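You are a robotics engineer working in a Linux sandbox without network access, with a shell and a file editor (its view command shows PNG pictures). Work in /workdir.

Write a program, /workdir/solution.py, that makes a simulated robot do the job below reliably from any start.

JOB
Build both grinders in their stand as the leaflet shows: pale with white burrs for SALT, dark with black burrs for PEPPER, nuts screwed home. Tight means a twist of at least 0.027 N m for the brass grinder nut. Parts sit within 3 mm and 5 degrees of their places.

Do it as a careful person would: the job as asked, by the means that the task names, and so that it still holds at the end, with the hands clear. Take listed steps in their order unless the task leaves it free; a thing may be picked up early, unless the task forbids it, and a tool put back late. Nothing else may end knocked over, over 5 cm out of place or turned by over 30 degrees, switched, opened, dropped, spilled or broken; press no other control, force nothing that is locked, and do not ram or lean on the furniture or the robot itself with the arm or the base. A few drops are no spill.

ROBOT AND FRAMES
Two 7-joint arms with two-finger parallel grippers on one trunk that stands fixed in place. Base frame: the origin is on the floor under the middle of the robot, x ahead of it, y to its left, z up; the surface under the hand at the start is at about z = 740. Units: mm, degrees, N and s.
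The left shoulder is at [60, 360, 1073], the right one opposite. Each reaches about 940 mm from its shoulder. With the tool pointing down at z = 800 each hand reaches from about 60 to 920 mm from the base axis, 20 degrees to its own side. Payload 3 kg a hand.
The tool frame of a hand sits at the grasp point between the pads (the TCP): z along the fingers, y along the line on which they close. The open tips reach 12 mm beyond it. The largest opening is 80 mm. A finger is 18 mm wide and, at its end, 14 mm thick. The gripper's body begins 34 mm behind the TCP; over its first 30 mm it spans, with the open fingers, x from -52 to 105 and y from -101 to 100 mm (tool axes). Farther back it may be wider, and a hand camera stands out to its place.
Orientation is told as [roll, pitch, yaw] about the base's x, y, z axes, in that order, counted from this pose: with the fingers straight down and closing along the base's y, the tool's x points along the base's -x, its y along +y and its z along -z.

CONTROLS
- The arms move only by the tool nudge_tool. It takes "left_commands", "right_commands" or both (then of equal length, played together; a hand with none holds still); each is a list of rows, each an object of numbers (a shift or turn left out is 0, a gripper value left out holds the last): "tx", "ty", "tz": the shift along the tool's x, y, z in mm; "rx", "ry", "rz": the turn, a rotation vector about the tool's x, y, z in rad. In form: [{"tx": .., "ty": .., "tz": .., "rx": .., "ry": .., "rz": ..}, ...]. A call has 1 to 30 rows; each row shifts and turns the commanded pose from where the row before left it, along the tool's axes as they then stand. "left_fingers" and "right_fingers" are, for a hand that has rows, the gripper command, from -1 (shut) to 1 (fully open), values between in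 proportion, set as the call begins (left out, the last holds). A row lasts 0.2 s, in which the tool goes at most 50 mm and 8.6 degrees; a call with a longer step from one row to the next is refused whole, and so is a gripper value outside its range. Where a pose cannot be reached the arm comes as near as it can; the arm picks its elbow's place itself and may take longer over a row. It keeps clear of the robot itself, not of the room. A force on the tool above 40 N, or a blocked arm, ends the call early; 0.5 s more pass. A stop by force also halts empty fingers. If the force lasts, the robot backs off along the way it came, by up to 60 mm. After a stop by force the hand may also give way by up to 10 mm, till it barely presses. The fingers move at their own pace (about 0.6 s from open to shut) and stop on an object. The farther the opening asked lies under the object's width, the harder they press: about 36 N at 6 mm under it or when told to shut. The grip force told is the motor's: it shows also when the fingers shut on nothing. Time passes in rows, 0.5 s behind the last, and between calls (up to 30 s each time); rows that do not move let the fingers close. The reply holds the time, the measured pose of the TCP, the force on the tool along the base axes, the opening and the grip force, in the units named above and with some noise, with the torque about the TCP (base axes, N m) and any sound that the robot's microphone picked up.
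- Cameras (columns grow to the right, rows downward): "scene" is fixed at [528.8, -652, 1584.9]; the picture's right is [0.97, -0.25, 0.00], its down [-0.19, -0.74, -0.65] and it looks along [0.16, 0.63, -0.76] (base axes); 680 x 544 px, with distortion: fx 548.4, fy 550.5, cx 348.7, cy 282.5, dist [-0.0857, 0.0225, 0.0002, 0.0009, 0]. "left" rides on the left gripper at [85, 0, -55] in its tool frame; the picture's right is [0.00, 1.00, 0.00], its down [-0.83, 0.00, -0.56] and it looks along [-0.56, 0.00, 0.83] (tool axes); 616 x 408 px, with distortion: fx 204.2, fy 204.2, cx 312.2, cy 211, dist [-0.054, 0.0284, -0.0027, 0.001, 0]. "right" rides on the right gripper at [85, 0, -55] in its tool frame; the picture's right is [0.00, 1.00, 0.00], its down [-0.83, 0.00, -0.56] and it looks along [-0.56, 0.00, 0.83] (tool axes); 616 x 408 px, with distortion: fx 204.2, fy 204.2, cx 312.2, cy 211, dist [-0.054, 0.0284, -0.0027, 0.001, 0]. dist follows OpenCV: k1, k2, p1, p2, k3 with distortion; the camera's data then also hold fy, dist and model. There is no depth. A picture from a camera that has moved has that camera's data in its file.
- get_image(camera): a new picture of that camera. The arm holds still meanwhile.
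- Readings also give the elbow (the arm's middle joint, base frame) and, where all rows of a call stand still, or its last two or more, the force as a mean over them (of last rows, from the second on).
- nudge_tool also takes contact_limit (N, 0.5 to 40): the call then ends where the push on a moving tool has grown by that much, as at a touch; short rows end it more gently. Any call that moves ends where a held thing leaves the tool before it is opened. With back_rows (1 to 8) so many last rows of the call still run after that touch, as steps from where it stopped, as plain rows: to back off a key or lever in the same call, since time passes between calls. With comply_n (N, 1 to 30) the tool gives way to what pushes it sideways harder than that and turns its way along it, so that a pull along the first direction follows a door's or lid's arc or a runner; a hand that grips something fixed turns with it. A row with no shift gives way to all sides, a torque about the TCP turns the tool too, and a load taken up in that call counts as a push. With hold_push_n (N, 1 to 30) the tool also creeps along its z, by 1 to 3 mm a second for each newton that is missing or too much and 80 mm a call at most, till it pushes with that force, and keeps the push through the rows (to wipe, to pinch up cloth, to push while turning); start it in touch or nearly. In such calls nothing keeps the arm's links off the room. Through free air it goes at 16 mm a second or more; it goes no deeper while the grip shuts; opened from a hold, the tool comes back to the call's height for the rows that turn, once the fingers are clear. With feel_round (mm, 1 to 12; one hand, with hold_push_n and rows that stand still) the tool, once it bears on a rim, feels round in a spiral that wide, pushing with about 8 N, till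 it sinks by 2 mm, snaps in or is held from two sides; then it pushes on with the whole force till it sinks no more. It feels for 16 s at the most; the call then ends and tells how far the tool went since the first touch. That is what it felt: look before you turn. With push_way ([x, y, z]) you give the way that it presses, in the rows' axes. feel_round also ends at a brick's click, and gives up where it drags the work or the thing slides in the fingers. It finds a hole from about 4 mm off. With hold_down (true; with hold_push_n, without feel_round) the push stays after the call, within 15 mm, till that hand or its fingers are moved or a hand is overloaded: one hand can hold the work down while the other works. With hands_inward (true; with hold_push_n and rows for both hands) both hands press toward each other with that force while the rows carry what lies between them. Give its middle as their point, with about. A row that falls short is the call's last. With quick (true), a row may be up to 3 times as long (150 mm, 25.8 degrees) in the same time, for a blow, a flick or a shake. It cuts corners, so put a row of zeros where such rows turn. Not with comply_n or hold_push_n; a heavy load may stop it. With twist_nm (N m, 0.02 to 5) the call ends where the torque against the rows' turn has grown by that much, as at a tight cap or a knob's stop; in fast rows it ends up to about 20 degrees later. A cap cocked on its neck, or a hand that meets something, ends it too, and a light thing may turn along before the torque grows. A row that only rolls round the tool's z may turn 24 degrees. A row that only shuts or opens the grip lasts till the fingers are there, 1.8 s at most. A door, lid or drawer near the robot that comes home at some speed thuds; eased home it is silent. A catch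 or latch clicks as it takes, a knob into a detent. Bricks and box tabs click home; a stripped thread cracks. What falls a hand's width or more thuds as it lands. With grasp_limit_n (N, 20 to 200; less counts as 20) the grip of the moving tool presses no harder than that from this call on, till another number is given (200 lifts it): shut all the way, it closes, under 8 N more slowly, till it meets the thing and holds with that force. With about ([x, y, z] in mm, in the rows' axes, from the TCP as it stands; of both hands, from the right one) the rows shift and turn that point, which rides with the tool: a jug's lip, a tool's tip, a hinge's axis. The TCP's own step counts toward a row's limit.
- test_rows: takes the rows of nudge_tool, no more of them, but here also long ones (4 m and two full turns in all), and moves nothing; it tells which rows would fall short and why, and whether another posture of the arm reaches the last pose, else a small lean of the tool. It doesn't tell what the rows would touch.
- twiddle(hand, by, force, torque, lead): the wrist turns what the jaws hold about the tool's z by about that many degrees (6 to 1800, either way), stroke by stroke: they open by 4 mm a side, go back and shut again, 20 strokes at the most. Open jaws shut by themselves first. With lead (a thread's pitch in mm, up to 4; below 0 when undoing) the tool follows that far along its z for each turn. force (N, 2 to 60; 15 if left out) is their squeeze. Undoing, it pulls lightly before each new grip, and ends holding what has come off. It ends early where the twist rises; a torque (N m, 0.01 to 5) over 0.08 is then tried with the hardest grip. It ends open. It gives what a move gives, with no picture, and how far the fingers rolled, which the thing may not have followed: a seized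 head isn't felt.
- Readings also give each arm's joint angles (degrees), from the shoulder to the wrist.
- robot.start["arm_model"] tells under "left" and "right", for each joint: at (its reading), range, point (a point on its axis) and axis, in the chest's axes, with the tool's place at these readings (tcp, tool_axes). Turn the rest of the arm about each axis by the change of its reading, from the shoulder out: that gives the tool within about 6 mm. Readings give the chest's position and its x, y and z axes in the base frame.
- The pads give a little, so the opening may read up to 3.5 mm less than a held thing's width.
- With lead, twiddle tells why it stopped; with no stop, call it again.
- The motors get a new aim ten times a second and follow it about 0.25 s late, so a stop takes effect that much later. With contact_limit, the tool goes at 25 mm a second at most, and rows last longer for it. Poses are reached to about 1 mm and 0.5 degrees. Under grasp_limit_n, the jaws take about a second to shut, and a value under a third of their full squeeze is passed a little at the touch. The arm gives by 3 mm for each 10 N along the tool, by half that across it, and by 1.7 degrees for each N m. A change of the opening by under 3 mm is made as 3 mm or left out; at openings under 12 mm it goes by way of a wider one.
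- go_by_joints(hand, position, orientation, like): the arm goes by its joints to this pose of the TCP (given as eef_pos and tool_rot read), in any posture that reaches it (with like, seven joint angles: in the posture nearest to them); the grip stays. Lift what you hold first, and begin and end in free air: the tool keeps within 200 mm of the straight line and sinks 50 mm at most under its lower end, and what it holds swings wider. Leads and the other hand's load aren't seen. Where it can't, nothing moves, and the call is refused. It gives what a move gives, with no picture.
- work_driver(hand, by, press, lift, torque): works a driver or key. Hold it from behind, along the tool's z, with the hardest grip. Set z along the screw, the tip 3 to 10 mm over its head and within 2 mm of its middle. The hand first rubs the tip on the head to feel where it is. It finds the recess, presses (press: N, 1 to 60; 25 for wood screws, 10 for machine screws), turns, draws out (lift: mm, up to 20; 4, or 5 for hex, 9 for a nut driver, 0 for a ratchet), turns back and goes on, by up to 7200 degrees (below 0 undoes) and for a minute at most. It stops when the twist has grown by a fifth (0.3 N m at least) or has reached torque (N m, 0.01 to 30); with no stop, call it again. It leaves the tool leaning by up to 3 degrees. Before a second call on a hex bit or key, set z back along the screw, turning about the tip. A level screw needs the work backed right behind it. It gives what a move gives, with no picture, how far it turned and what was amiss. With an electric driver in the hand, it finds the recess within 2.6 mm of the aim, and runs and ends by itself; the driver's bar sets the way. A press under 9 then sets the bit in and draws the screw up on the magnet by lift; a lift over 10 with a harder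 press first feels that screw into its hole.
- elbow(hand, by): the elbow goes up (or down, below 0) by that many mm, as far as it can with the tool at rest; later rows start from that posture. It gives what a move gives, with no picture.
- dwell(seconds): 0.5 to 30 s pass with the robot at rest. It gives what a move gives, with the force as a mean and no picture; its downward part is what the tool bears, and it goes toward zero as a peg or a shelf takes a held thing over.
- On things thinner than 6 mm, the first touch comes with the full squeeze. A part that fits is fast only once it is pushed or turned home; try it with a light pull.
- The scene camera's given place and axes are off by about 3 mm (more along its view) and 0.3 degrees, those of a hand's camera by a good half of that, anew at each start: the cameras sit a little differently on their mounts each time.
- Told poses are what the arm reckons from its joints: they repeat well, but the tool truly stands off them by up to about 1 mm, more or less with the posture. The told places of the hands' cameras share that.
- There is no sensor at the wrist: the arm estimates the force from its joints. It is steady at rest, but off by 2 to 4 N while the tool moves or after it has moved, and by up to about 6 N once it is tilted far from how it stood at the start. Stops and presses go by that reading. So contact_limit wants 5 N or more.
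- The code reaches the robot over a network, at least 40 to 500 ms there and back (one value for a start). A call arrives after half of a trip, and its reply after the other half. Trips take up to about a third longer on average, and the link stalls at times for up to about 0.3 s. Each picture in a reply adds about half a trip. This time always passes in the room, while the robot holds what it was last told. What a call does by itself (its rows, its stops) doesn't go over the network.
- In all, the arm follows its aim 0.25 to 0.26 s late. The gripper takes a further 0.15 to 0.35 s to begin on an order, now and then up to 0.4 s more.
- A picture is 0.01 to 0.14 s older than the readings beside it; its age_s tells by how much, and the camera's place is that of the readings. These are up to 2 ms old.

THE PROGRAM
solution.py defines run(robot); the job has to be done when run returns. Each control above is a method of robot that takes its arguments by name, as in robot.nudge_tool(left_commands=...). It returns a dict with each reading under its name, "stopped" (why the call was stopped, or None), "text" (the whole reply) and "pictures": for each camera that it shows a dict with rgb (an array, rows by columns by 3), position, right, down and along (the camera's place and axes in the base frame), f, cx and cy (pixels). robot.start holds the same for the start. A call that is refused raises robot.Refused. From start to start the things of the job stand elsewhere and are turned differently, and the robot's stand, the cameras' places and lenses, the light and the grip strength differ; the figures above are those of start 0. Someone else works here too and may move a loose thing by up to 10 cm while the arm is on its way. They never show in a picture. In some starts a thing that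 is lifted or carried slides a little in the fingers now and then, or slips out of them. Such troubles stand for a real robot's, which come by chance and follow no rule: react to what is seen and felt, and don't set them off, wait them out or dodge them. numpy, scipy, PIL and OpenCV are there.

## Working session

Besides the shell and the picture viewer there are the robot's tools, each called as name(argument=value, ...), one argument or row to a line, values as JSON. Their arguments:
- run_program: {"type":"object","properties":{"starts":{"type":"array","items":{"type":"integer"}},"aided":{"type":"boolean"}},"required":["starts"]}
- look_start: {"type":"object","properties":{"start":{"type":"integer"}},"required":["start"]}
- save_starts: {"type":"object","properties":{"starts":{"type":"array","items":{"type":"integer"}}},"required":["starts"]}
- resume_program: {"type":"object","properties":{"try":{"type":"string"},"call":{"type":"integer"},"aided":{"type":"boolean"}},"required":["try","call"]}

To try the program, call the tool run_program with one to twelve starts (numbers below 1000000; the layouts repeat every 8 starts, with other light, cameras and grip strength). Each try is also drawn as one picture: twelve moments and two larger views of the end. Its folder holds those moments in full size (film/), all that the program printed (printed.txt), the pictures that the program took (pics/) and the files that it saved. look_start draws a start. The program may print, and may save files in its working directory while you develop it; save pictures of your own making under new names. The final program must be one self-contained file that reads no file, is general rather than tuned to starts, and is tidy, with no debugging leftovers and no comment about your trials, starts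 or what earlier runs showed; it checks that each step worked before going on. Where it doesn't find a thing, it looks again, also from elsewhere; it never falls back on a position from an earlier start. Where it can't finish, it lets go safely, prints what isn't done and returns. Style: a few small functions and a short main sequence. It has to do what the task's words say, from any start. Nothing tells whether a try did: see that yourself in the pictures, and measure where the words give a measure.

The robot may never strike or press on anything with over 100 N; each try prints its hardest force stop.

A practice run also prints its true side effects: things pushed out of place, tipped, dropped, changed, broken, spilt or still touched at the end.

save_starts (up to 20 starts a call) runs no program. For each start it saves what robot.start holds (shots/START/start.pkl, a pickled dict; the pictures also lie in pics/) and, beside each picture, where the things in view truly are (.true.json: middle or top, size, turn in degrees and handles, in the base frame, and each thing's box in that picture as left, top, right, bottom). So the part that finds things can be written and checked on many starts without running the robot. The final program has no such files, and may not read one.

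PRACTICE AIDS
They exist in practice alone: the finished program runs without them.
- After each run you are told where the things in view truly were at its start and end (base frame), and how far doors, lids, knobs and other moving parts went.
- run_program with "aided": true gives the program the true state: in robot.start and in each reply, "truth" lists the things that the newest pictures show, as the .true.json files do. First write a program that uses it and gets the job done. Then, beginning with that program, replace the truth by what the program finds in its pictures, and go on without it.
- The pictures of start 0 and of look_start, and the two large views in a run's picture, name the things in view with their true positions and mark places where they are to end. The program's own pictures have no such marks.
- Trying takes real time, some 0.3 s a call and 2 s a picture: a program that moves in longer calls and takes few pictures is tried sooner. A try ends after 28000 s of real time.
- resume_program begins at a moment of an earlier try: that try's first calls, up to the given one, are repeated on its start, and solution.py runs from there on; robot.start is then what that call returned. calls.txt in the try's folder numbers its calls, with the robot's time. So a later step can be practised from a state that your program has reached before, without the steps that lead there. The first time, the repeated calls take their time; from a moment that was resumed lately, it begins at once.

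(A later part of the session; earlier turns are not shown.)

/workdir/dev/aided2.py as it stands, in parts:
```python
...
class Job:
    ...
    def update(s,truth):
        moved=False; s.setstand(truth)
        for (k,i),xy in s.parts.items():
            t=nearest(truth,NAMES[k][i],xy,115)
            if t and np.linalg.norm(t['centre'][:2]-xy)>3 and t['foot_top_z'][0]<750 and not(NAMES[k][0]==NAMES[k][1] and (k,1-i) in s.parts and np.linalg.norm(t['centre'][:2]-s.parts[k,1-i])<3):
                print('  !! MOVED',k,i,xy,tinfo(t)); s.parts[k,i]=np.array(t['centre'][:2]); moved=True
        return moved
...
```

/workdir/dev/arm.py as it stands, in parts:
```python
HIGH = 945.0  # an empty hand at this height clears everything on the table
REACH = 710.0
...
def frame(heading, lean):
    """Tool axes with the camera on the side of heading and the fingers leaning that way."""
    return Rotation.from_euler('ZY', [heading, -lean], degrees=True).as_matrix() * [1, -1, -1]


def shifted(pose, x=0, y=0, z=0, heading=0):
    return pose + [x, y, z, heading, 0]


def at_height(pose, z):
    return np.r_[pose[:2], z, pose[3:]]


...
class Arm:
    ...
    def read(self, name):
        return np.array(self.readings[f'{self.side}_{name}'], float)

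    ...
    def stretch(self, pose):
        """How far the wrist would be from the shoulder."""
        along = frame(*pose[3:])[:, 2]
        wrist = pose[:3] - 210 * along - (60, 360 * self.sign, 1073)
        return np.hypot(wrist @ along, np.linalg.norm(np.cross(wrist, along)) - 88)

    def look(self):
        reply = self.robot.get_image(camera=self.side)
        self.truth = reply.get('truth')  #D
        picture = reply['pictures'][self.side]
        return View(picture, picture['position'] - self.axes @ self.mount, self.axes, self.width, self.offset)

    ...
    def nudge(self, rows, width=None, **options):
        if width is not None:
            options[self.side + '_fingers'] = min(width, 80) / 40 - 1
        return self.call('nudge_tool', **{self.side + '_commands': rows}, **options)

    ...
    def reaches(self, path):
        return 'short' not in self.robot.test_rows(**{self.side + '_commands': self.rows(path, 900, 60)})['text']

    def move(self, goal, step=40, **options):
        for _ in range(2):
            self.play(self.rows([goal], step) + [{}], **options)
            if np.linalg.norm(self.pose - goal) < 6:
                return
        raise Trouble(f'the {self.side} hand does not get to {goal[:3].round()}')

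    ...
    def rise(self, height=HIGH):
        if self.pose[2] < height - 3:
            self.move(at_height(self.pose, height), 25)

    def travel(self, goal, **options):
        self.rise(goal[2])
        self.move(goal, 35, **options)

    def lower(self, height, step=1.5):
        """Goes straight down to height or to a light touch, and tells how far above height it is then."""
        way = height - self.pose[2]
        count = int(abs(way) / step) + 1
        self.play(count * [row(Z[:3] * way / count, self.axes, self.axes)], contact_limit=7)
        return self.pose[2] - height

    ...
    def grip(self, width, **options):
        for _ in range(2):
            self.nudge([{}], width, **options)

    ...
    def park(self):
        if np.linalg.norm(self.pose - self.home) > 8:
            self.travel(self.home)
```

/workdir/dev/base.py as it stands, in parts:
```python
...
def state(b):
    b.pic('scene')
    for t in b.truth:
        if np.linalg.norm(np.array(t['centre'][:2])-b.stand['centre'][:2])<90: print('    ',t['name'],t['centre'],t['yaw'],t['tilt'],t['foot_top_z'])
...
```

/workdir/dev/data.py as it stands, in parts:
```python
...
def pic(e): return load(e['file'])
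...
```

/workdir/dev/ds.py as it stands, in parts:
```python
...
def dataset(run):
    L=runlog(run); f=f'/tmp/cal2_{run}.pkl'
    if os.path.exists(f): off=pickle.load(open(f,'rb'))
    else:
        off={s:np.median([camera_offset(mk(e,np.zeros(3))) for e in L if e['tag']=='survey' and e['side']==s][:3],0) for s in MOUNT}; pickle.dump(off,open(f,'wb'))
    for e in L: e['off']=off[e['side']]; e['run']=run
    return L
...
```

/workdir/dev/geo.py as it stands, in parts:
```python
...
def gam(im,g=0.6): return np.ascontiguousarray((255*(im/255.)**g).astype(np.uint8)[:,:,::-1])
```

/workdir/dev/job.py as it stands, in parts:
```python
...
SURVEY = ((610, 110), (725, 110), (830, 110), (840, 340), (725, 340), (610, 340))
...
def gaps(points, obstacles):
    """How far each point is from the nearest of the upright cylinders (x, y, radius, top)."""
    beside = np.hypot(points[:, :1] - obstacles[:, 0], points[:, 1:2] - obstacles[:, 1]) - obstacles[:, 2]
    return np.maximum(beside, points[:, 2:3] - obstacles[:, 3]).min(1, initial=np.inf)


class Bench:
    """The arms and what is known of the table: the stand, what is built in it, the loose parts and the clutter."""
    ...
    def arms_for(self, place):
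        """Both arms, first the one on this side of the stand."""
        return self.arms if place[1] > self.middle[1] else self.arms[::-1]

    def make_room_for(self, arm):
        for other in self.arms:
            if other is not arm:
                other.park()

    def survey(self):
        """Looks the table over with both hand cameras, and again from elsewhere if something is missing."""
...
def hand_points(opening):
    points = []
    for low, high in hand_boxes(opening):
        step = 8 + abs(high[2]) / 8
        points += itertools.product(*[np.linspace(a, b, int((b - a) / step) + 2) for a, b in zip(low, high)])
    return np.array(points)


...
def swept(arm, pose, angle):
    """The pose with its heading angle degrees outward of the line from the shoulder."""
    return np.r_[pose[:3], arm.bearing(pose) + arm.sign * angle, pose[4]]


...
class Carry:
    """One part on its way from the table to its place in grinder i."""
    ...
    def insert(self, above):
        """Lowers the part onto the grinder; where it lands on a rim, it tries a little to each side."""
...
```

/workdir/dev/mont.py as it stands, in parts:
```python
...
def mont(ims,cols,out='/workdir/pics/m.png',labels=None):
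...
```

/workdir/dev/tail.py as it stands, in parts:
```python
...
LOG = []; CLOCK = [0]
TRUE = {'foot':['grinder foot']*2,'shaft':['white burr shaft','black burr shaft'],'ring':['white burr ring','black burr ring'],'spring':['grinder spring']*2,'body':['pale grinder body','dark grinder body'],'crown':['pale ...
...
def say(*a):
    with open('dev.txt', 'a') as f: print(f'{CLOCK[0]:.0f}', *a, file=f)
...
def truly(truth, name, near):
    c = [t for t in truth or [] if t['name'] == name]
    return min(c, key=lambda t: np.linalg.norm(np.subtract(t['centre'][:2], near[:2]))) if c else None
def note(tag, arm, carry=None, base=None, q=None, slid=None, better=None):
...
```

```bash
cd /workdir; cat dev/job.py
```

```text
NAMES = ('SALT', 'PEPPER')
SWEEP = (25, 50, 25, 0, -19, -38, -19, 0)
SURVEY = ((610, 110), (725, 110), (830, 110), (840, 340), (725, 340), (610, 340))


def size(kind):
    """Radius and height of a part."""
    return np.max(PROFILE[kind], axis=0)


def gaps(points, obstacles):
    """How far each point is from the nearest of the upright cylinders (x, y, radius, top)."""
    beside = np.hypot(points[:, :1] - obstacles[:, 0], points[:, 1:2] - obstacles[:, 1]) - obstacles[:, 2]
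    return np.maximum(beside, points[:, 2:3] - obstacles[:, 3]).min(1, initial=np.inf)


class Bench:
    """The arms and what is known of the table: the stand, what is built in it, the loose parts and the clutter."""

    def __init__(self, robot):
        readings = dict(robot.start)
        self.arms = [Arm(robot, side, readings) for side in ('left', 'right')]
        self.built, self.tight = [[], []], [False, False]
        self.middle, self.yaw, self.loose, self.clutter = None, None, {}, None

    def pocket(self, i):
        return self.middle + turn(self.yaw) @ POCKETS[i]

    def arms_for(self, place):
        """Both arms, first the one on this side of the stand."""
        return self.arms if place[1] > self.middle[1] else self.arms[::-1]

    def make_room_for(self, arm):
        for other in self.arms:
            if other is not arm:
                other.park()

    def survey(self):
        """Looks the table over with both hand cameras, and again from elsewhere if something is missing."""
        wanted = [(kind, i) for kind in PARTS for i in (0, 1) if kind not in self.built[i]]
        views = []
        for x, y, z in ((0, 0, 0), (-50, -50, 15), (-25, 60, 30)):
            for arm in self.arms:
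                self.make_room_for(arm)
                for spot in SURVEY:
                    arm.travel(np.array([spot[0] + x, (spot[1] + y) * arm.sign, 950 + z, 0, 22]), width=80)
                    views.append(arm.look())
                    note('survey', arm)  #D
            plan = plan_view(views)
            self.middle, self.yaw, quality = find_stand(views, plan, self.built)
            self.sort_out([(*found, key) for key in wanted for found in sightings(views, plan, *key)])
            self.mark_clutter(plan)
            note_survey(self, quality, wanted)  #D
            if quality > 0.35 and len(self.loose) == len(wanted):
                return
        if quality <= 0.35:
            raise Trouble('the stand is not in sight')

    def sort_out(self, found):
        """Gives each part the best of its sightings that no other thing has taken."""
        self.loose = {}
        for _, base, key in sorted(found, key=lambda sighting: -sighting[0]):
            if key not in self.loose and gaps(base[None], self.obstacles())[0] > size(key[0])[0] - 4:
                self.loose[key] = base
        for kind in ('foot', 'spring', 'nut'):
            if (kind, 0) in self.loose and (kind, 1) in self.loose:
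                pair = self.loose[kind, 0], self.loose[kind, 1]
                self.loose[kind, 0], self.loose[kind, 1] = sorted(pair, key=lambda base: base @ turn(self.yaw)[:, 0])

    def mark_clutter(self, plan):
        """Whatever else covers the table is an obstacle, taken to be as tall as it is wide."""
        depth = CELL * cv2.distanceTransform(np.uint8(plan['solid']), cv2.DIST_L2, 3)[::5, ::5].ravel()
        cells = GRID[::5, ::5].reshape(-1, 3) * [1, 1, 0]
        other = (depth > 3) & (gaps(cells, self.obstacles()) > 10)
        self.clutter = np.c_[cells[:, :2], 8 + 0 * depth, TABLE + depth.clip(22)][other]

    def obstacles(self, but_part=None, but_pocket=None):
        """The parts and the stand as upright cylinders (x, y, radius, top)."""
        things = [(kind, base) for (kind, i), base in self.loose.items() if (kind, i) != but_part]
        for i in {0, 1} - {but_pocket}:
            things += [(kind, np.r_[self.pocket(i)[:2], PARTS[kind].seat]) for kind in self.built[i]]
        found = [(*base[:2], radius, base[2] + height) for kind, base in things for radius, height in PROFILE[kind]]
        if but_pocket is None:
            slab = itertools.product(np.linspace(-97, 97, 15), np.linspace(-36, 36, 6), [0])
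            found += [(*(self.middle + turn(self.yaw) @ cell)[:2], 10, TABLE + 22) for cell in slab]
        return np.reshape(found, (-1, 4))

    def axis(self, view, i):
        """Where grinder i stands, measured in this picture."""
        middle, yaw, quality = fit_stand([view], self.middle, self.yaw, self.built)
        note_stand(self, middle, yaw, quality)  #D
        if quality < 0.3:
            raise Trouble('the stand is not where it was')
        self.middle, self.yaw = middle, yaw
        if not self.built[i]:
            return self.pocket(i)
        move, quality = fit([view], lambda eye: stack_edges(self.built[i], eye), self.pocket(i), [2 * X, 2 * Y], 4)
        say('     stack', move[:2], round(quality, 2))  #D
        return self.pocket(i) + move[:3] * (quality > 0.35)


def hand_points(opening):
    points = []
    for low, high in hand_boxes(opening):
        step = 8 + abs(high[2]) / 8
        points += itertools.product(*[np.linspace(a, b, int((b - a) / step) + 2) for a, b in zip(low, high)])
    return np.array(points)


def grip_height(kind, lean):
    """How far above a part's underside the TCP is."""
    return PARTS[kind].tips + 12 * np.cos(np.radians(lean)) + 9 * np.sin(np.radians(lean))


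def carry_height(kind, lean):
    return max(HIGH, 915 + grip_height(kind, lean))


def swept(arm, pose, angle):
    """The pose with its heading angle degrees outward of the line from the shoulder."""
    return np.r_[pose[:3], arm.bearing(pose) + arm.sign * angle, pose[4]]


def roomy_poses(arm, kind, base, lean, obstacles, extras):
    """The three poses at a part with the most room for the hand, as (merit, pose); extras(pose) must be in reach too."""
    hand, found = hand_points(PARTS[kind].width + 16), []
    obstacles = obstacles[np.linalg.norm(obstacles[:, :2] - base[:2], axis=1) < 260]
    for angle in range(-20, 200, 10):
        pose = swept(arm, np.r_[base[:2], base[2] + grip_height(kind, lean), 0, lean], angle)
        points = hand @ frame(*pose[3:]).T + pose[:3]
        if points[:, 2].min() > TABLE + 2 and max(map(arm.stretch, [pose, *extras(pose)])) < REACH:
            room = gaps(points[points[:, 2] < 930], obstacles).min(initial=15)
            if room > 0:
                found.append((room - abs(angle) / 50, pose))
    return sorted(found, key=lambda option: -option[0])[:3]


def plan_carry(bench, kind, i):
    """An arm with a pose to take the part in and a pose to put it in its place."""
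    part, base = PARTS[kind], bench.loose[kind, i]
    seat = np.r_[bench.pocket(i)[:2], part.seat if kind == 'crown' else part.stop]
    round_part, round_seat = np.vstack([bench.obstacles(but_part=(kind, i)), bench.clutter]), bench.obstacles((kind, i), i)
    for arm in bench.arms_for(base):
        def above(pose):
            return [at_height(pose, carry_height(kind, pose[4]))]

        def onto(pose):
            return above(pose) + [swept(arm, shifted(pose, z=37), angle) for angle in (min(SWEEP), max(SWEEP)) if kind == 'crown']

        options = []
        for lean in range(part.leans[0], part.leans[2] + 1, 5):
            takes = roomy_poses(arm, kind, base, lean, round_part, above)
            puts = roomy_poses(arm, kind, seat, lean, round_seat, onto)
            for (a, take), (b, put) in itertools.product(takes, puts):
                options.append((min(a, b) + (a + b) / 10 - abs(lean - part.leans[1]) / 12, take, put))
        bench.make_room_for(arm)
        for merit, take, put in sorted(options, key=lambda option: -option[0])[:60]:
            if arm.reaches([*above(take), take, *above(take), *onto(put), put]):
                say(f'PLAN {kind} {i} {arm.side} merit {merit:.0f}', take, put)  #D
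                return arm, take, put
    raise Trouble(f'no hand gets at the {kind} for {NAMES[i]}')


class Carry:
    """One part on its way from the table to its place in grinder i."""

    def __init__(self, bench, kind, i):
        self.bench, self.kind, self.i, self.part = bench, kind, i, PARTS[kind]
        self.arm, self.take, self.put = plan_carry(bench, kind, i)
        self.high = carry_height(kind, self.take[4])
        self.hold = np.array([0, 0, -grip_height(kind, self.take[4])])  # from the TCP to the part's underside

    def hand_at(self, pose, base):
        """The pose with this heading and lean that has the part's underside at base."""
        return np.r_[base - turn(pose[3]) @ self.hold, pose[3:]]

    def sight(self, base, span):
        """Where the part stands, after checking that neither it nor a neighbour has been moved."""
        view = self.arm.look()
        base, quality = locate([view], self.kind, base, [span * X, span * Y])
        note('hover' if span > 4 else 'low', self.arm, self, base, quality)  #D
        if quality < 0.3 or any(gone(view, kind, place) for (kind, _), place in self.bench.loose.items()):
            raise Trouble('a part has been moved')
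        return base

    def watch(self, tag):
        """Measures how the part sits in the fingers, and returns the picture with the part screened off."""
        view, heading = self.arm.look(), turn(self.arm.pose[3])
        expected = view.tcp + heading @ self.hold
        base, quality = locate([view], self.kind, expected, [1.5 * X, 1.5 * Y], 3)
        slid, better = locate([view], self.kind, expected, [np.r_[8 * heading[:, 0], 0, 0, 0], 12 * Z])
        note(tag, self.arm, self, base, quality, slid, better)  #D
        if better > quality + 0.06:
            base, quality = slid, better
        if quality < 0.25 or not self.arm.holds(self.part.width):
            raise Trouble(f'the {self.kind} is not held well')
        self.hold = (base - view.tcp) @ heading
        radius, height = size(self.kind)
        view.screens = [(base - (radius, radius, 0), base + (radius, radius, height))]
        return view

    def pick(self):
        arm, clear = self.arm, size(self.kind)[1] - self.part.tips + 8
        arm.travel(at_height(self.take, HIGH), width=self.part.width + 16)
        base = self.sight(self.bench.loose[self.kind, self.i], 7)
        arm.move(shifted(self.hand_at(self.take, base), z=clear), 25)
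        base = self.sight(base, 3)
        self.take = self.hand_at(self.take, base)
        arm.settle(shifted(self.take, z=clear - 4))
        if arm.lower(self.take[2], 4) > 3:
            raise Trouble(f'the fingers do not get round the {self.kind}')
        arm.grip(0)
        self.hold[2] = base[2] - arm.pose[2]
        self.watch('gripped')
        self.take = arm.pose
        arm.move(shifted(self.take, z=20), 5)
        arm.rise(self.high)

    def line_up(self):
        """Brings the part just over what it goes onto, and returns the hand's pose there."""
        arm, entry = self.arm, self.part.entry
        arm.travel(at_height(shifted(self.put, *turn(self.put[3])[:2, 0] * -75), self.high))
        axis = self.bench.axis(self.watch('target'), self.i)
        arm.move(at_height(self.hand_at(self.put, axis), self.high))
        arm.move(self.hand_at(self.put, np.r_[axis[:2], entry + 7]), 20)
        view = self.watch('entry')
        if entry < 800:
            axis = self.bench.axis(view, self.i)
        note_axis(self, axis)  #D
        return self.hand_at(self.put, np.r_[axis[:2], entry + 3])

    def push(self, height):
        """Lowers the part, and tells whether its underside got down to height."""
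        miss = self.arm.lower(height - 4 - self.hold[2]) - 4
        say('     push', round(miss, 1), self.arm.pose, self.arm.read('contact_force'))  #D
        return miss < 2

    def insert(self, above):
        """Lowers the part onto the grinder; where it lands on a rim, it tries a little to each side."""
        for reach, angle in [(0, 0)] + [(1, angle) for angle in range(0, 360, 60)] + [(2, angle) for angle in range(30, 390, 45)]:
            self.arm.settle(shifted(above, *turn(angle)[:2, 0] * reach))
            if self.push(self.part.stop):
                return
            self.arm.move(at_height(self.arm.pose, above[2]), 10)
        raise Trouble(f'the {self.kind} does not go in')

    def key_on(self):
        """Turns the crown to and fro on the shaft until it drops over the square, and lowers it."""
        arm, middle = self.arm, np.r_[self.arm.pose[:3], self.put[3:]]
        for angle in 3 * SWEEP:
            if arm.pose[2] + self.hold[2] < self.part.stop - 3.5:
                break
            arm.press(5, arm.rows([swept(arm, at_height(middle, arm.pose[2]), angle)], swing=4))
            say('     key', angle, arm.pose)  #D
        arm.move(at_height(middle, arm.pose[2]))
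        if not self.push(self.part.seat):
            raise Trouble('the crown does not go onto the square')

    def let_go(self):
        self.arm.grip(self.part.width + 14)
        self.arm.rise()

    def place(self):
        self.insert(self.line_up())
        if self.kind == 'crown':
            self.key_on()
        self.let_go()
        del self.bench.loose[self.kind, self.i]
        self.bench.built[self.i].append(self.kind)
        self.confirm()

    def confirm(self):
        """Looks whether the part is in its place."""
        view = self.arm.look()
        axis = self.bench.axis(view, self.i)
        base, quality = locate([view], self.kind, np.r_[axis[:2], self.part.seat], [2 * X, 2 * Y], 4)
        note('check', self.arm, self, base, quality)  #D

    def give_up(self):
        """Sets the part down where it stood, if the hand still has it, and clears the hand."""
        arm = self.arm
        if arm.read('gripper_force') > 12 and arm.width > 3:
            if np.linalg.norm(arm.pose - self.take) > 3:
                arm.travel(at_height(self.take, self.high))
                arm.move(shifted(self.take, z=25), 20)
                arm.settle(shifted(self.take, z=20))
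                arm.lower(self.take[2] - 3)
        self.let_go()


def fit_part(bench, kind, i):
    """Puts one part in its place; after a mishap it looks the table over and starts anew."""
    for _ in range(5):
        if (kind, i) not in bench.loose:
            raise Trouble(f'the {kind} for {NAMES[i]} is not in sight')
        carry = Carry(bench, kind, i)
        try:
            carry.pick()
            return carry.place()
        except Trouble as trouble:
            print(f'{NAMES[i]} {kind}: {trouble}')
            say('!! TROUBLE', trouble)  #D
            carry.give_up()
            bench.survey()
            if kind in bench.built[i]:
                return
    raise Trouble(f'the {kind} for {NAMES[i]} could not be fitted')


@contextlib.contextmanager
def crown_held(arm, axis, heading):
    """Holds the crown from the side, with the fingers pointing along heading, so that the shaft cannot turn."""
    pose = np.r_[axis[:2], 872, heading + 180 * arm.sign, -84]
    along = np.r_[frame(*pose[3:])[:, 2], 0, 0]
    before = pose - 98 * along
    arm.grip(78)
    arm.swing_to(shifted(before, z=60), [95, 90, -75, 80, -40, 40, 95])
    try:
        arm.move(before)
        arm.settle(pose - 43 * along)
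        arm.move(pose - 8 * along, 6, contact_limit=7)
        arm.grip(0, grasp_limit_n=20)
        say('     holds', arm.pose, arm.width, arm.read('gripper_force'))  #D
        if not arm.holds(PARTS['crown'].width):
            raise Trouble('the crown is not held')
        yield
    finally:
        arm.grip(78, grasp_limit_n=200)
        arm.move(before, 15)
        arm.move(shifted(before, z=60))
        arm.swing_to(arm.home, [0, 0, 0, 125, 0, 45, -180])


def turn_nut(arm, pose):
    """Turns the nut stroke by stroke, and tells whether it came tight. A leaning hand makes short strokes."""
    stroke = 150 if pose[4] < 4 else 50
    stops = 0
    for _ in range(3600 // stroke):
        arm.roll_to(pose, -stroke / 2 - arm.sign * (stroke - 50) / 2)
        stopped = arm.call('twiddle', hand=arm.side, by=stroke, lead=0.8, torque=0.07)
        note_nut(arm, _, stopped)  #D
        stops = stops + 1 if stopped and 'twist' in stopped else 0
        if stops == 2:
            break
    arm.roll_to(pose, 0)
    return stops == 2


def screw_home(bench, i):
    """One hand holds the crown while the other screws the nut down."""
    arm, helper = bench.arms_for(bench.pocket(i))
    bench.make_room_for(arm)
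    poses = [np.r_[bench.pocket(i)[:2], 911, arm.bearing(bench.pocket(i)), lean] for lean in range(25)]
    pose = next((pose for pose in poses if arm.stretch(pose) < REACH + 2), poses[-1])
    arm.travel(at_height(shifted(pose, *turn(pose[3])[:2, 0] * -40), HIGH), width=34)
    pose[:2] = bench.axis(arm.look(), i)[:2]
    note('nutaxis', arm)  #D
    arm.settle(at_height(pose, HIGH))
    arm.lower(pose[2], 3)
    across = bench.yaw + 180 * i
    with crown_held(helper, pose[:3], pose[3] + (offset := (across - pose[3] + 180) % 360 - 180) - np.clip(offset, -90, 90)):
        base, quality = locate([arm.look()], 'nut', np.r_[pose[:2], PARTS['nut'].seat], [3 * X, 3 * Y])
        note('nut', arm, None, base, quality)  #D
        say('     centre', base[:2] - pose[:2])  #D
        if quality > 0.35:
            pose[:2] = base[:2]
        bench.tight[i] = turn_nut(arm, pose)
    arm.rise()
    arm.look()  #D
    note('done', arm)  #D
    if not bench.tight[i]:
        raise Trouble(f'the nut for {NAMES[i]} does not come tight')


def build(bench):
    bench.survey()
    for kind in PARTS:
        for i in (1, 0) if kind == 'body' else (0, 1):
            fit_part(bench, kind, i)
            if kind == 'nut':
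                screw_home(bench, i)


def run(robot):
    bench = Bench(robot)
    try:
        build(bench)
    except (Trouble, robot.Refused) as trouble:
        print('Stopped:', trouble)
    for arm in bench.arms:
        arm.park()
    for name, built, tight in zip(NAMES, bench.built, bench.tight):
        missing = [f'{kind} not fitted' for kind in PARTS if kind not in built] + ['nut not tight'] * (not tight)
        print(f'{name}:', ', '.join(missing) or 'built')
```

```bash
cd /workdir; cat dev/ds.py dev/data.py dev/mont.py dev/probe.py; ls runs; ls runs/025_start8; cat /tmp/t4.py; cat /tmp/t6.py
```

```text
import sys; sys.path.insert(0,'/workdir/dev')
from data import *
from see import *
import functools
np.set_printoptions(precision=2,suppress=True,linewidth=200)
NAMES={'foot':['grinder foot']*2,'shaft':['white burr shaft','black burr shaft'],'ring':['white burr ring','black burr ring'],'spring':['grinder spring']*2,'body':['pale grinder body','dark grinder body'],'crown':['pale grinder crown','dark grinder crown'],'nut':['brass grinder nut']*2}
RUNS=['018']+['019_start%d'%k for k in range(1,7)]
MOUNT={'left':np.array([84.4,.5,-55.5]),'right':np.array([84.8,.15,-55.0])}
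def mk(e,off):
    p=pic(e); return View(p,np.array(p['position'])-e['axes']@MOUNT[e['side']],e['axes'],e['width'],off)
@functools.cache
def dataset(run):
    L=runlog(run); f=f'/tmp/cal2_{run}.pkl'
    if os.path.exists(f): off=pickle.load(open(f,'rb'))
    else:
        off={s:np.median([camera_offset(mk(e,np.zeros(3))) for e in L if e['tag']=='survey' and e['side']==s][:3],0) for s in MOUNT}; pickle.dump(off,open(f,'wb'))
    for e in L: e['off']=off[e['side']]; e['run']=run
    return L
def view(e): return mk(e,e['off'])
def true_base(e,kind=None,i=None,near=None):
    kind=kind or e['kind']; i=e['i'] if i is None else i; near=e['pose'][:2] if near is None else near
    c=[t for t in e['truth'] if t['name']==NAMES[kind][i]]
    if not c: return None
    t=min(c,key=lambda t:np.linalg.norm(t['centre'][:2]-near))
    return np.r_[t['centre'][:2],t['foot_top_z'][0]]
def overlay(v,P,c=None,half=(90,110),s=2):
    P=P[v.shows(P)]; uv=v.project(P)
    if c is None: c=np.int32(uv.mean(0)) if len(uv) else np.array([312,260])
    im=cv2.warpAffine(gam(v.picture['rgb'],.7),np.float32([[s,0,s*(half[0]-c[0])],[0,s,s*(half[1]-c[1])]]),(2*s*half[0],2*s*half[1]),flags=cv2.INTER_CUBIC)
    for q in (uv-c+half)*s: cv2.circle(im,tuple(np.int32(q.round())),0,(0,255,0),-1)
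    return im
XY=np.eye(6)[:2]; XYZ=np.eye(6)[:3]
SURV=['021_start%d'%k for k in range(16,28)]
import sys,glob,pickle,os; sys.path.insert(0,'/workdir/dev')
from geo import *; from mont import mont
def runlog(run):
    d=glob.glob(f'/workdir/runs/{run}*')[0]; L=pickle.load(open(d+'/log.pkl','rb'))
    fs=sorted([f[:-4] for f in glob.glob(d+'/pics/*.png') if not f.endswith('_scene.png') and not os.path.basename(f).startswith('000_')],key=lambda f:int(os.path.basename(f).split('_')[0]))
    for k,e in enumerate(L):
        f=fs[e.get('n',k)]
        if not f.endswith(e['side']): return L[:k]
        e['file']=f
    return L
def pic(e): return load(e['file'])
def bgr(e): return np.ascontiguousarray(pic(e)['rgb'][:,:,::-1])
import cv2,numpy as np,sys
def mont(ims,cols,out='/workdir/pics/m.png',labels=None):
    h=max(i.shape[0] for i in ims);w=max(i.shape[1] for i in ims)
    rows=(len(ims)+cols-1)//cols
    M=np.zeros((rows*h,cols*w,3),np.uint8)
    for k,i in enumerate(ims):
        if i.ndim==2: i=cv2.cvtColor(i,cv2.COLOR_GRAY2BGR)
        i=np.ascontiguousarray(i)
        if labels: cv2.putText(i,str(labels[k]),(3,14),0,0.45,(0,255,255),1)
        M[k//cols*h:k//cols*h+i.shape[0],k%cols*w:k%cols*w+i.shape[1]]=i
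    cv2.imwrite(out,M)
if __name__=='__main__':
    import os
    cols=int(sys.argv[1]); out=sys.argv[2]
    mont([cv2.imread(f) for f in sys.argv[3:]],cols,out,[os.path.basename(f) for f in sys.argv[3:]])

def trace(arm,c,a):
    ex=[l for l in arm.readings['text'].split('\n') if not l.startswith(('t:','left_','right_','chest','left joints','right joints'))]
    if ex: print('      >>',c,str(ex)[:150])
STANDS=[(774,-31,-74),(758,-1,-119),(770,-1,-118),(751,-5,-72),(796,-43,-113),(751,-7,-69),(800,-47,-96),(790,-44,-77)]
def run(robot):
    np.set_printoptions(precision=0,suppress=True,linewidth=200)
    rd=dict(robot.start); arms=[Arm(robot,s,rd) for s in ('left','right')]
    for a in arms: a.park()
    n=int(robot.start['right_eef_pos'][0]*10)
    for i in (0,1):
      for x,y,yaw in STANDS+[(810,20,-60),(735,20,-120)]:
        a,o=arms[i],arms[1-i]
        xy=np.array([x,y])+(turn(yaw)@[50*(2*i-1),0,0])[:2]; b=a.bearing(xy)
        for lean in range(20):
            p=np.r_[xy,911,b,lean]
            if a.stretch(p)<712: break
        mid=0
        p=shifted(p,heading=mid*a.sign)
        a.travel(at_height(p,HIGH),width=34); a.move(p)
        away=yaw+180*i; hd=away+np.clip((b-away+180)%360-180,-90,90)
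        hp=np.r_[xy,872,hd+180*o.sign,-84]; along=np.r_[frame(*hp[3:])[:,2],0,0]; hp=hp-8*along; pre=hp-90*along
        try:
            o.nudge([{}],78); o.swing_to(shifted(pre,z=60),[95,90,-75,80,-40,40,95]); o.move(pre); o.move(hp,15)
            res=[]
            for g in (1,-1):
                t=robot.test_rows(**{a.side+'_commands':[{'rz':g*np.radians(10)}]*14})['text']
                res.append(t[t.find('(row'):][:28] if 'short' in t else 'ok')
            print(i,xy,'lean',lean,'err',a.pose-p,o.pose-hp,'j7',a.read('joint angles')[6],o.read('joint angles'),res)
            o.move(pre,15); o.move(shifted(pre,z=60))
        except (Trouble,robot.Refused) as e: print(i,xy,'FAIL',str(e)[:200],o.pose)
        o.swing_to(o.home,[0,0,0,125,0,45,-180])
      a.park()
002_start3
003_start0
004_start0
005_start0
006_start0
007_start0
008_start0
009_start0
010_start0
011_start0
012_start0
013_start0
014_start0
015_start0
016_start0
017_start0
018_start0
019_start1
019_start2
019_start3
019_start4
019_start5
019_start6
021_start16
021_start17
021_start18
021_start19
021_start20
021_start21
021_start22
021_start23
021_start24
021_start25
021_start26
021_start27
022_start4
023_start0
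024_start0
025_start10
025_start11
025_start12
025_start13
025_start14
025_start15
025_start8
025_start9
calls.txt
dev.txt
film
film.png
log.pkl
pics
printed.txt
solution.py
import sys,time; sys.path.insert(0,'/workdir/dev'); sys.path.insert(0,'/workdir')
from ds import *
import solution as S
S.say=lambda *a:None
class A(S.Arm):
    def __init__(s,side): s.side=side; s.sign=1 if side=='left' else -1
    def reaches(s,p): return True
    def park(s): pass
for run in SURV[int(sys.argv[1]):8:2]:
    L=dataset(run); V=[view(e) for e in L]; t0=time.time()
    b=S.Bench.__new__(S.Bench); b.arms=[A('left'),A('right')]; b.built=[[],[]]
    wanted=[(k,i) for k in S.PARTS for i in (0,1)]
    plan=S.plan_view(V); b.middle,b.yaw,q=S.find_stand(V,plan,b.built)
    b.sort_out([(*f,key) for key in wanted for f in S.sightings(V,plan,*key)]); b.mark_clutter(plan)
    T=[t for e in L for t in e['truth']]
    err=max(np.linalg.norm(np.subtract(S.truly(T,S.TRUE[k][i],p)['centre'][:2],p[:2])) for (k,i),p in b.loose.items())
    print(run,b.middle.round(),round(b.yaw),round(q,2),len(b.loose),round(err,1),len(b.clutter),'%.0fs'%(time.time()-t0)); t0=time.time(); out=[]
    for k in S.PARTS:
        for i in ((1,0) if k=='body' else (0,1)):
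            try:
                arm,take,put=S.plan_carry(b,k,i); H=S.hand_points(S.PARTS[k].width+16)
                c=[S.gaps(H@S.frame(*p[3:]).T+p[:3],o).min() for p,o in ((take,np.vstack([b.obstacles((k,i)),b.clutter])),(put,b.obstacles((k,i),i)))]
                out.append(f"{k[:2]}{i}{arm.side[0]} L{take[4]:.0f} {(take[3]-arm.bearing(take))*arm.sign:.0f}/{(put[3]-arm.bearing(put))*arm.sign:.0f} c{min(c[0],15):.0f}/{min(c[1],15):.0f}")
            except S.Trouble as e: out.append('!!'+str(e))
            del b.loose[k,i]; b.built[i].append(k)
    print('   ',' | '.join(out),'%.0fs'%(time.time()-t0))
import sys; sys.path.insert(0,'/workdir/dev')
from ds import *
np.set_printoptions(precision=1)
R=[]
for run in ['025_start%d'%k for k in range(8,16)]:
  L=dataset(run)
  for i in (0,1):
    es=[x for x in L if x.get('kind')=='foot' and x['i']==i]; ck=[x for x in es if x['tag']=='check'][0]; seat=true_base(ck)
    for a,b in zip(es,es[1:]):
      if a['tag']=='target' and b['tag']=='entry':
        built=[['foot']*i,[]]; V=[]
        for e in (a,b):
            v=view(e); v.screens=[(*(e['base']+[0,0,z]),28) for z in np.linspace(0,22,6)]; V.append(v)
        st=[t for t in a['truth'] if t['name']=='grinder stand'][0]; m0=np.r_[st['centre'][:2],740.]
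        pk=lambda m,y,q:m+turn(y)@POCKETS[i]
        T=pk(*fit_stand(V[:1],m0,st['yaw'],built)); J=pk(*fit_stand(V,m0,st['yaw'],built))
        T2=T+fit(V[:1],lambda eye:stack_edges([],eye),T,1.5*XY,4)[0][:3]
        mv,q=fit(V[1:],lambda eye:stack_edges([],eye),T,1.5*XY,4); P=T+mv[:3]
        he=(b['base']-true_base(b))[:2]; H=turn(b['pose'][3])[:2,:2]
        r=[((x-seat)[:2]-he)@H for x in (T,T2,J,P)]; R.append(r); print(run[-2:],i,*r,round(q,2))
R=np.array(R); np.set_printoptions(precision=2); print(R.mean(0),R.std(0),np.sqrt((R**2).sum(-1).mean(0)))
```

View /workdir/start0/pics/000_scene.png

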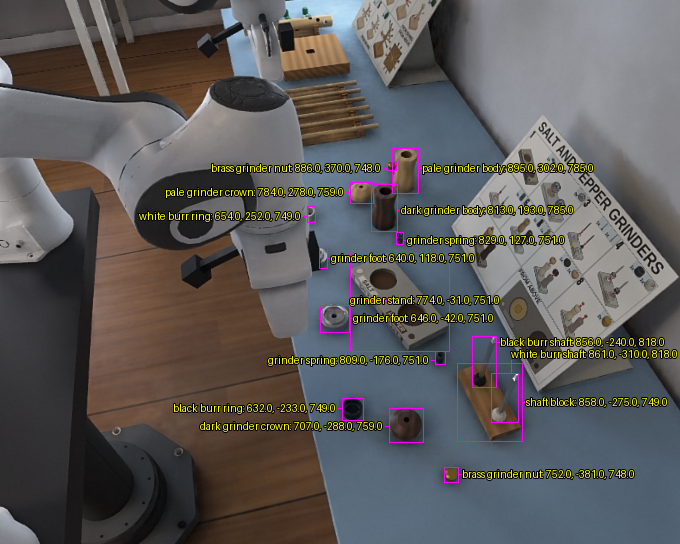

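```bash
cd /workdir; for s in 8 10; do echo == $s; tail -25 runs/025_start$s/dev.txt; done; tail -12 runs/025_start8/calls.txt | cut -c1-200
```

```text
== 8
314    check q 0.38 w 28.1 err [-3.3  1.5  0. ] tilt 0 !! OFF
320 PLAN spring 1 right merit 16 [ 809.6 -175.3  757.9  -56.2   10. ] [786.3 -79.  877.9  41.2  10. ]
323    hover q 0.57 w 29.5 err [0.5 0.4 0. ] tilt 0
326    low q 0.47 w 29.5 err [-0.4  0.6  0. ] tilt 0
334    gripped q 0.50 w 13.7 slid [-0.   0.2 -0.1] q 0.50 err [-1.1  0.8 -0.2] tilt 0
342    target q 0.52 w 13.7 slid [-1.3 -1.3 -1.9] q 0.52 err [-0.6 -1.2 -0.8] tilt 1
342      stand [1.1 0.5] -0.0 0.53
342      stack [-0.2  0.1] 0.52
345    entry q 0.54 w 13.7 slid [ 0.  -0.2 -0.2] q 0.54 err [-0.6 -0.3  0.2] tilt 0
345      axis-foot [ 0.3 -0.3]
354      push -5.4 [788.8 -77.1 872.5  41.3   9.6] [2.  1.9 0.1]
357      stand [-0.7  0. ] 1.0 0.49
357      stack [-0.4  0.5] 0.48
357    check q 0.52 w 27.7 err [-1.5  0.2  0. ] tilt 0
362 PLAN body 1 left merit 17 [812.5 193.4 824.8 -12.5  45. ] [787.6 -78.2 854.8  28.9  45. ]
366    hover q 0.52 w 65.9 err [-0.9  0.8  0. ] tilt 0
368    low q 0.47 w 65.9 err [-0.3 -0.   0. ] tilt 0
378    gripped q 0.44 w 49.0 slid [-0.  -0.2 -0.2] q 0.44 err [-0.1 -0.1  0.2] tilt 0
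382      !! stop nudge_tool stopped in row 8 (left hand): the held thing left the tool; the commanded pose is now the measured one
382      !! sound heard: thud
385    target q 0.24 w 0.0 slid [ -2.1  -1.9 -14.2] q 0.32 !! SLID err [ -98.5 -359.5  181.1] tilt 92 !! OFF
385 !! TROUBLE the body is not held well
415 SURVEY stand [773.3 -30.4 740. ] -74.8 0.45 max err 1.1 clutter 707 !! MISSING ('body', 1)
450 SURVEY stand [773.2 -30.3 740. ] -74.6 0.45 max err 1.2 clutter 698 !! MISSING ('body', 1)
488 SURVEY stand [773.3 -30.3 740. ] -74.7 0.45 max err 1.2 clutter 688 !! MISSING ('body', 1)
== 10
330      push 29.9 [747.9 -44.1 906.8  24.8   0.3] [-0.3 -1.  -0.2]
337      push 41.7 [749.9 -44.  918.6  24.4  -0. ] [-0.8  0.1 -0.5]
340      push 41.7 [748.9 -43.2 918.6  24.4  -0. ] [ 0.1 -0.1  1.3]
348      push 41.7 [748.4 -42.7 918.6  24.4   0. ] [0.2 1.4 0.5]
356      push 29.1 [747.5 -44.3 906.   24.4   0. ] [0.9 2.1 1.4]
365      push 29.7 [747.9 -45.  906.6  24.9   0. ] [-0.8  2.2 -0.4]
371      push 30.0 [748.9 -44.2 906.9  24.4   0. ] [-0.7  0.3 -0.3]
375      push 41.7 [750.7 -42.5 918.6  24.4   0. ] [-0.2 -0.9  1.9]
379      push 41.8 [748.7 -42.1 918.7  24.9   0. ] [0.3 0.7 0.6]
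385      push 30.0 [747.5 -42.5 906.9  24.9   0. ] [ 0.9 -0.5 -0.3]
397      push -4.6 [746.3 -43.9 872.3  24.8   0.2] [-1.2  1.6  0.5]
400      stand [-1.6  0.4] 0.6 0.48
400      stack [-0.6 -0.3] 0.46
400    check q 0.42 w 28.4 err [-2.1  0.5  0. ] tilt 0
405 PLAN body 1 left merit 18 [882.1 237.8 824.8  11.5  45. ] [745.7 -44.2 854.8 -20.5  45. ]
408    hover q 0.54 w 65.6 err [-0.6 -0.1  0. ] tilt 0
410    low q 0.48 w 65.6 err [-0.4  0.2  0. ] tilt 0
416    gripped q 0.40 w 48.8 slid [-0.3  0.2 -0.9] q 0.40 err [-0.   0.2  0.2] tilt 0
420      !! stop nudge_tool stopped in row 8 (left hand): the held thing left the tool; the commanded pose is now the measured one
420      !! sound heard: thud
423    target q 0.26 w 0.0 slid [  0.3   1.5 -13.9] q 0.36 !! SLID err [-147.9 -306.9  188.8] tilt 92 !! OFF
423 !! TROUBLE the body is not held well
451 SURVEY stand [769.5  -0.1 740. ] -117.5 0.46 max err 1.1 clutter 618 !! MISSING ('body', 1)
486 SURVEY stand [769.5  -0.5 740. ] -117.5 0.46 max err 1.2 clutter 613 !! MISSING ('body', 1)
522 SURVEY stand [769.5  -0.5 740. ] -117.4 0.46 max err 1.2 clutter 609 !! MISSING ('body', 1)
354 480.1 s nudge_tool
355 480.2 s get_image
356 481.9 s nudge_tool
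357 482.1 s get_image
358 484.5 s nudge_tool
359 484.7 s get_image
360 486.4 s nudge_tool
361 486.6 s get_image
362 488.3 s nudge_tool
363 488.4 s get_image
364 500.0 s nudge_tool
365 501.2 s nudge_tool
```

```bash
cd /workdir; cat > /tmp/a.py <<'E'
import sys; sys.path.insert(0,'/workdir/dev')
from ds import *
for run in ['025_start8','025_start10']:
    L=dataset(run)
    ims=[]
    for k,e in enumerate(L):
        if e['tag']=='survey' and e['t']>385:
            t=[t for t in e['truth'] if t['name']=='dark grinder body']
            if t and e['side']=='left':
                print(run,k,e['pose'].round(),t[0]) if len(ims)==0 else None
                ims.append(cv2.cvtColor(gam(pic(e)['rgb'],.7),cv2.COLOR_RGB2BGR) if False else gam(pic(e)['rgb'],.7))
    mont(ims[:6],3,f'/workdir/pics/m{run[-2:]}.png')
E
python /tmp/a.py; cat dev/geo.py | head -40; ls pics
```

```text
025_start8 64 [610. 110. 950.  -0.  22.] {'name': 'dark grinder body', 'centre': [821.0, 247.0, 766.0], 'size': [54.0, 54.0, 90.0], 'yaw': 141.0, 'tilt': 92, 'foot_top_z': [734.0, 798.0]}
025_start10 64 [610. 109. 950.  -0.  22.] {'name': 'dark grinder body', 'centre': [823.0, 287.0, 766.0], 'size': [54.0, 54.0, 90.0], 'yaw': -133.0, 'tilt': 92, 'foot_top_z': [727.0, 806.0]}
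import numpy as np, cv2, json, pickle
from scipy.spatial.transform import Rotation as Rot
def K(p): return np.array([[p['f'],0,p['cx']],[0,p.get('fy',p['f']),p['cy']],[0,0,1.]])
def axes(p): return np.array([p['right'],p['down'],p['along']],float)
def project(p,X):
    X=np.asarray(X,float); sh=X.shape[:-1]
    c=(X.reshape(-1,3)-np.array(p['position']))@axes(p).T
    x,y=c[:,0]/c[:,2],c[:,1]/c[:,2]
    k1,k2,p1,p2,k3=p['dist']; r2=x*x+y*y; g=1+k1*r2+k2*r2*r2+k3*r2**3
    u=x*g+2*p1*x*y+p2*(r2+2*x*x); v=y*g+p1*(r2+2*y*y)+2*p2*x*y
    return np.stack([u*p['f']+p['cx'],v*p['fy']+p['cy']],-1).reshape(sh+(2,))
def ray(p,uv):
    uv=np.asarray(uv,float).reshape(-1,1,2)
    n=cv2.undistortPointsIter(uv,K(p),np.array(p['dist'],float),None,None,(3,50,1e-9)).reshape(-1,2)
    d=np.c_[n,np.ones(len(n))]@axes(p)
    return d/np.linalg.norm(d,axis=1)[:,None]
def onplane(p,uv,z):
    d=ray(p,uv); o=np.array(p['position'])
    return o+d*((z-o[2])/d[:,2])[:,None]
def tri(obs):
    A=np.zeros((3,3));b=np.zeros(3)
    for p,uv in obs:
        d=ray(p,uv)[0];M=np.eye(3)-np.outer(d,d);A+=M;b+=M@np.array(p['position'])
    return np.linalg.solve(A,b)
def load(path):
    p=json.load(open(path+'.json')); p['rgb']=cv2.imread(path+'.png')[:,:,::-1].copy(); return p
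def ortho(p,c,z,half,res=4):
    n=int(2*half*res); g=(np.arange(n)+.5)/res-half
    X=np.stack([c[0]-g[:,None]+0*g[None,:],c[1]-g[None,:]+0*g[:,None],np.full((n,n),float(z))],-1)
    uv=project(p,X).astype(np.float32)
    return cv2.remap(p['rgb'],uv[...,0],uv[...,1],cv2.INTER_CUBIC)
def vortho(p,c,z0,z1,half,res=6):
    d=np.array(c[:2])-np.array(p['position'][:2]); d/=np.linalg.norm(d); r=np.array([d[1],-d[0]])
    g=(np.arange(int(2*half*res))+.5)/res-half; zs=z1-(np.arange(int((z1-z0)*res))+.5)/res
    X=np.stack([c[0]+r[0]*g[None,:]+0*zs[:,None],c[1]+r[1]*g[None,:]+0*zs[:,None],zs[:,None]+0*g[None,:]],-1)
    uv=project(p,X).astype(np.float32)
    return cv2.remap(p['rgb'],uv[...,0],uv[...,1],cv2.INTER_CUBIC)
def gam(im,g=0.6): return np.ascontiguousarray((255*(im/255.)**g).astype(np.uint8)[:,:,::-1])
048.png
050.png
a.png
b.png
c.png
m.png
m10.png
mt8.png
```

View /workdir/pics/mt8.png

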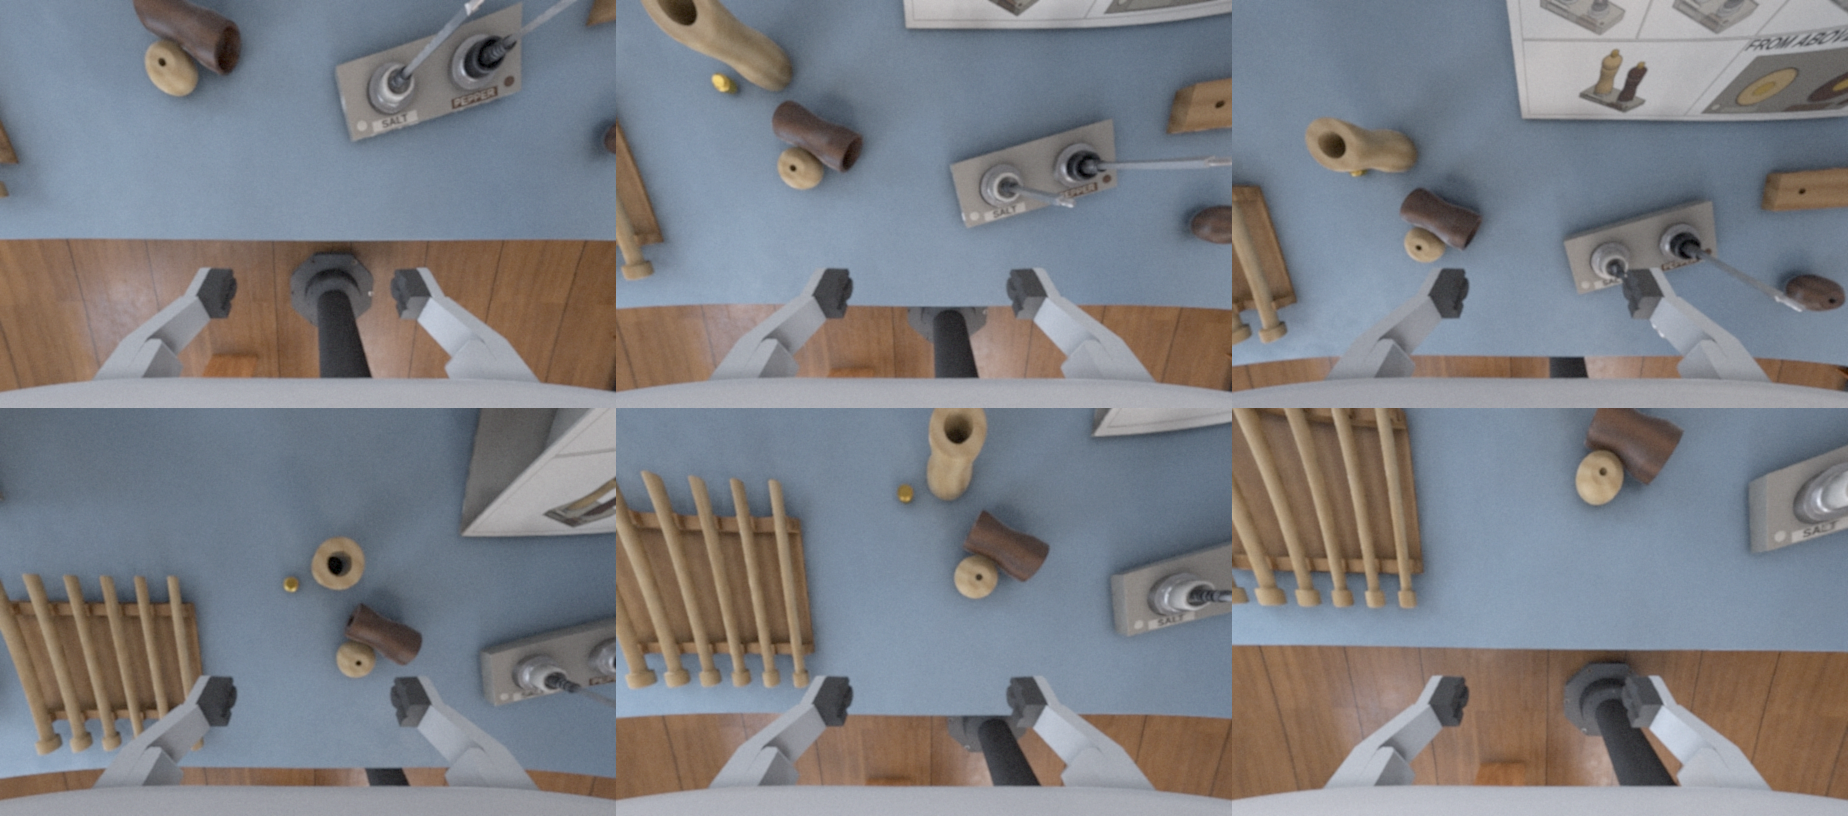

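```bash
cd /workdir; grep -l "left the tool" runs/*/printed.txt runs/*/dev.txt 2>/dev/null; cp dev/job.py dev/job1.py; cp dev/see.py dev/see3.py; cp dev/arm.py dev/arm1.py
python - <<'E'
s=open('dev/job.py').read()
s=s.replace("view.screens = [(base - (radius, radius, 0), base + (radius, radius, height))]","view.screens = [(*base[:2], base[2] + z, radius + 1) for z in np.linspace(0, height, 12)]")
open('dev/job.py','w').write(s)
E
cat > dev/drops.py <<'E'

def gone(*a): return False
def close_ups(bench, spot):
    arm, hand = bench.arms_for(spot)[0], hand_points(80)
    obstacles = np.vstack([bench.obstacles(), bench.clutter])
    bench.make_room_for(arm)
    for angle in (-20, 50, 120, 190):
        for lean in (0, 15, -15, 30, -30):
            pose = swept(arm, np.r_[spot[:2], 810, 0, lean], angle)
            while pose[2] < HIGH and gaps(hand @ frame(*pose[3:]).T + pose[:3], obstacles).min() < 15:
                pose[2] += 15
            if arm.stretch(pose) < REACH and arm.reaches([at_height(pose, HIGH), pose]):
                arm.travel(at_height(pose, HIGH), width=80)
                arm.move(pose)
                yield arm, arm.look()
                break
def refresh(bench, truth, state):
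    for key, base in list(bench.loose.items()):
        t = truly(truth, TRUE[key[0]][key[1]], base)
        if t and np.linalg.norm(np.subtract(t['centre'][:2], base[:2])) < 150 and not any(k != key and k[0] == key[0] and TRUE[k[0]][k[1]] == t['name'] and np.linalg.norm(np.subtract(t['centre'][:2], b[:2])) < 3 for k, b in bench.loose.items()):
            bench.loose[key] = np.r_[t['centre'][:2], base[2]]; state[key] = t
def run(robot):
    bench = Bench(robot); bench.survey(); state = {}
    rng = np.random.default_rng(int(robot.start['right_eef_pos'][0] * 10))
    keys = sorted(bench.loose, key=lambda k: (-bench.loose[k][1] // 1e4, k[0] != 'shaft', k[0] != 'body', rng.random()))
    for key in keys:
        if key in state and state[key]['tilt'] > 5: say('already down', key); continue
        try:
            c = Carry(bench, *key); arm = c.arm
            arm.travel(at_height(c.take, HIGH), width=c.part.width + 16)
            arm.move(shifted(c.take, z=20)); arm.lower(c.take[2], 6); arm.grip(0)
            h, d = rng.uniform(70, 180), rng.uniform(0, 20) * rng.choice([-1, 1])
            arm.move(shifted(c.take, z=20), 10); arm.move(shifted(c.take, z=h) + [0, 0, 0, 0, d])
            arm.nudge([{}, {}, {}], c.part.width + 20); arm.rise()
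            arm.look(); note('drop', arm, c); LOG[-1].update(h=h, d=d); before = bench.loose[key]
            refresh(bench, arm.truth, state); t = state.get(key)
            say('DROP', key, round(h), round(d), t and (t['tilt'], t['centre'], round(np.linalg.norm(np.subtract(t['centre'][:2], before[:2])))))
        except (Trouble, robot.Refused) as e:
            say('!!', key, e)
            for a in bench.arms: a.grip(80); a.rise()
    for arm in bench.arms:
        bench.make_room_for(arm)
        for spot in SURVEY:
            arm.travel(np.array([spot[0], spot[1] * arm.sign, 950, 0, 22]), width=80); arm.look(); note('survey2', arm); refresh(bench, arm.truth, state)
    for key in keys:
        if key in state and state[key]['centre'][2] > 700:
            try:
                for arm, v in close_ups(bench, bench.loose[key]):
                    note('close', arm); LOG[-1].update(kind=key[0], i=key[1], spot=bench.loose[key])
            except (Trouble, robot.Refused) as e: say('!!', key, e)
    pickle.dump(LOG, open('log.pkl', 'wb'))
    for arm in bench.arms: arm.park()
E
cp solution.py /tmp/solution_025.py; cat dev/see.py dev/arm.py dev/job.py dev/tail.py dev/drops.py > solution.py; python -c "import solution"
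```

```text
runs/025_start10/dev.txt
runs/025_start11/dev.txt
runs/025_start14/dev.txt
runs/025_start15/dev.txt
runs/025_start8/dev.txt
```

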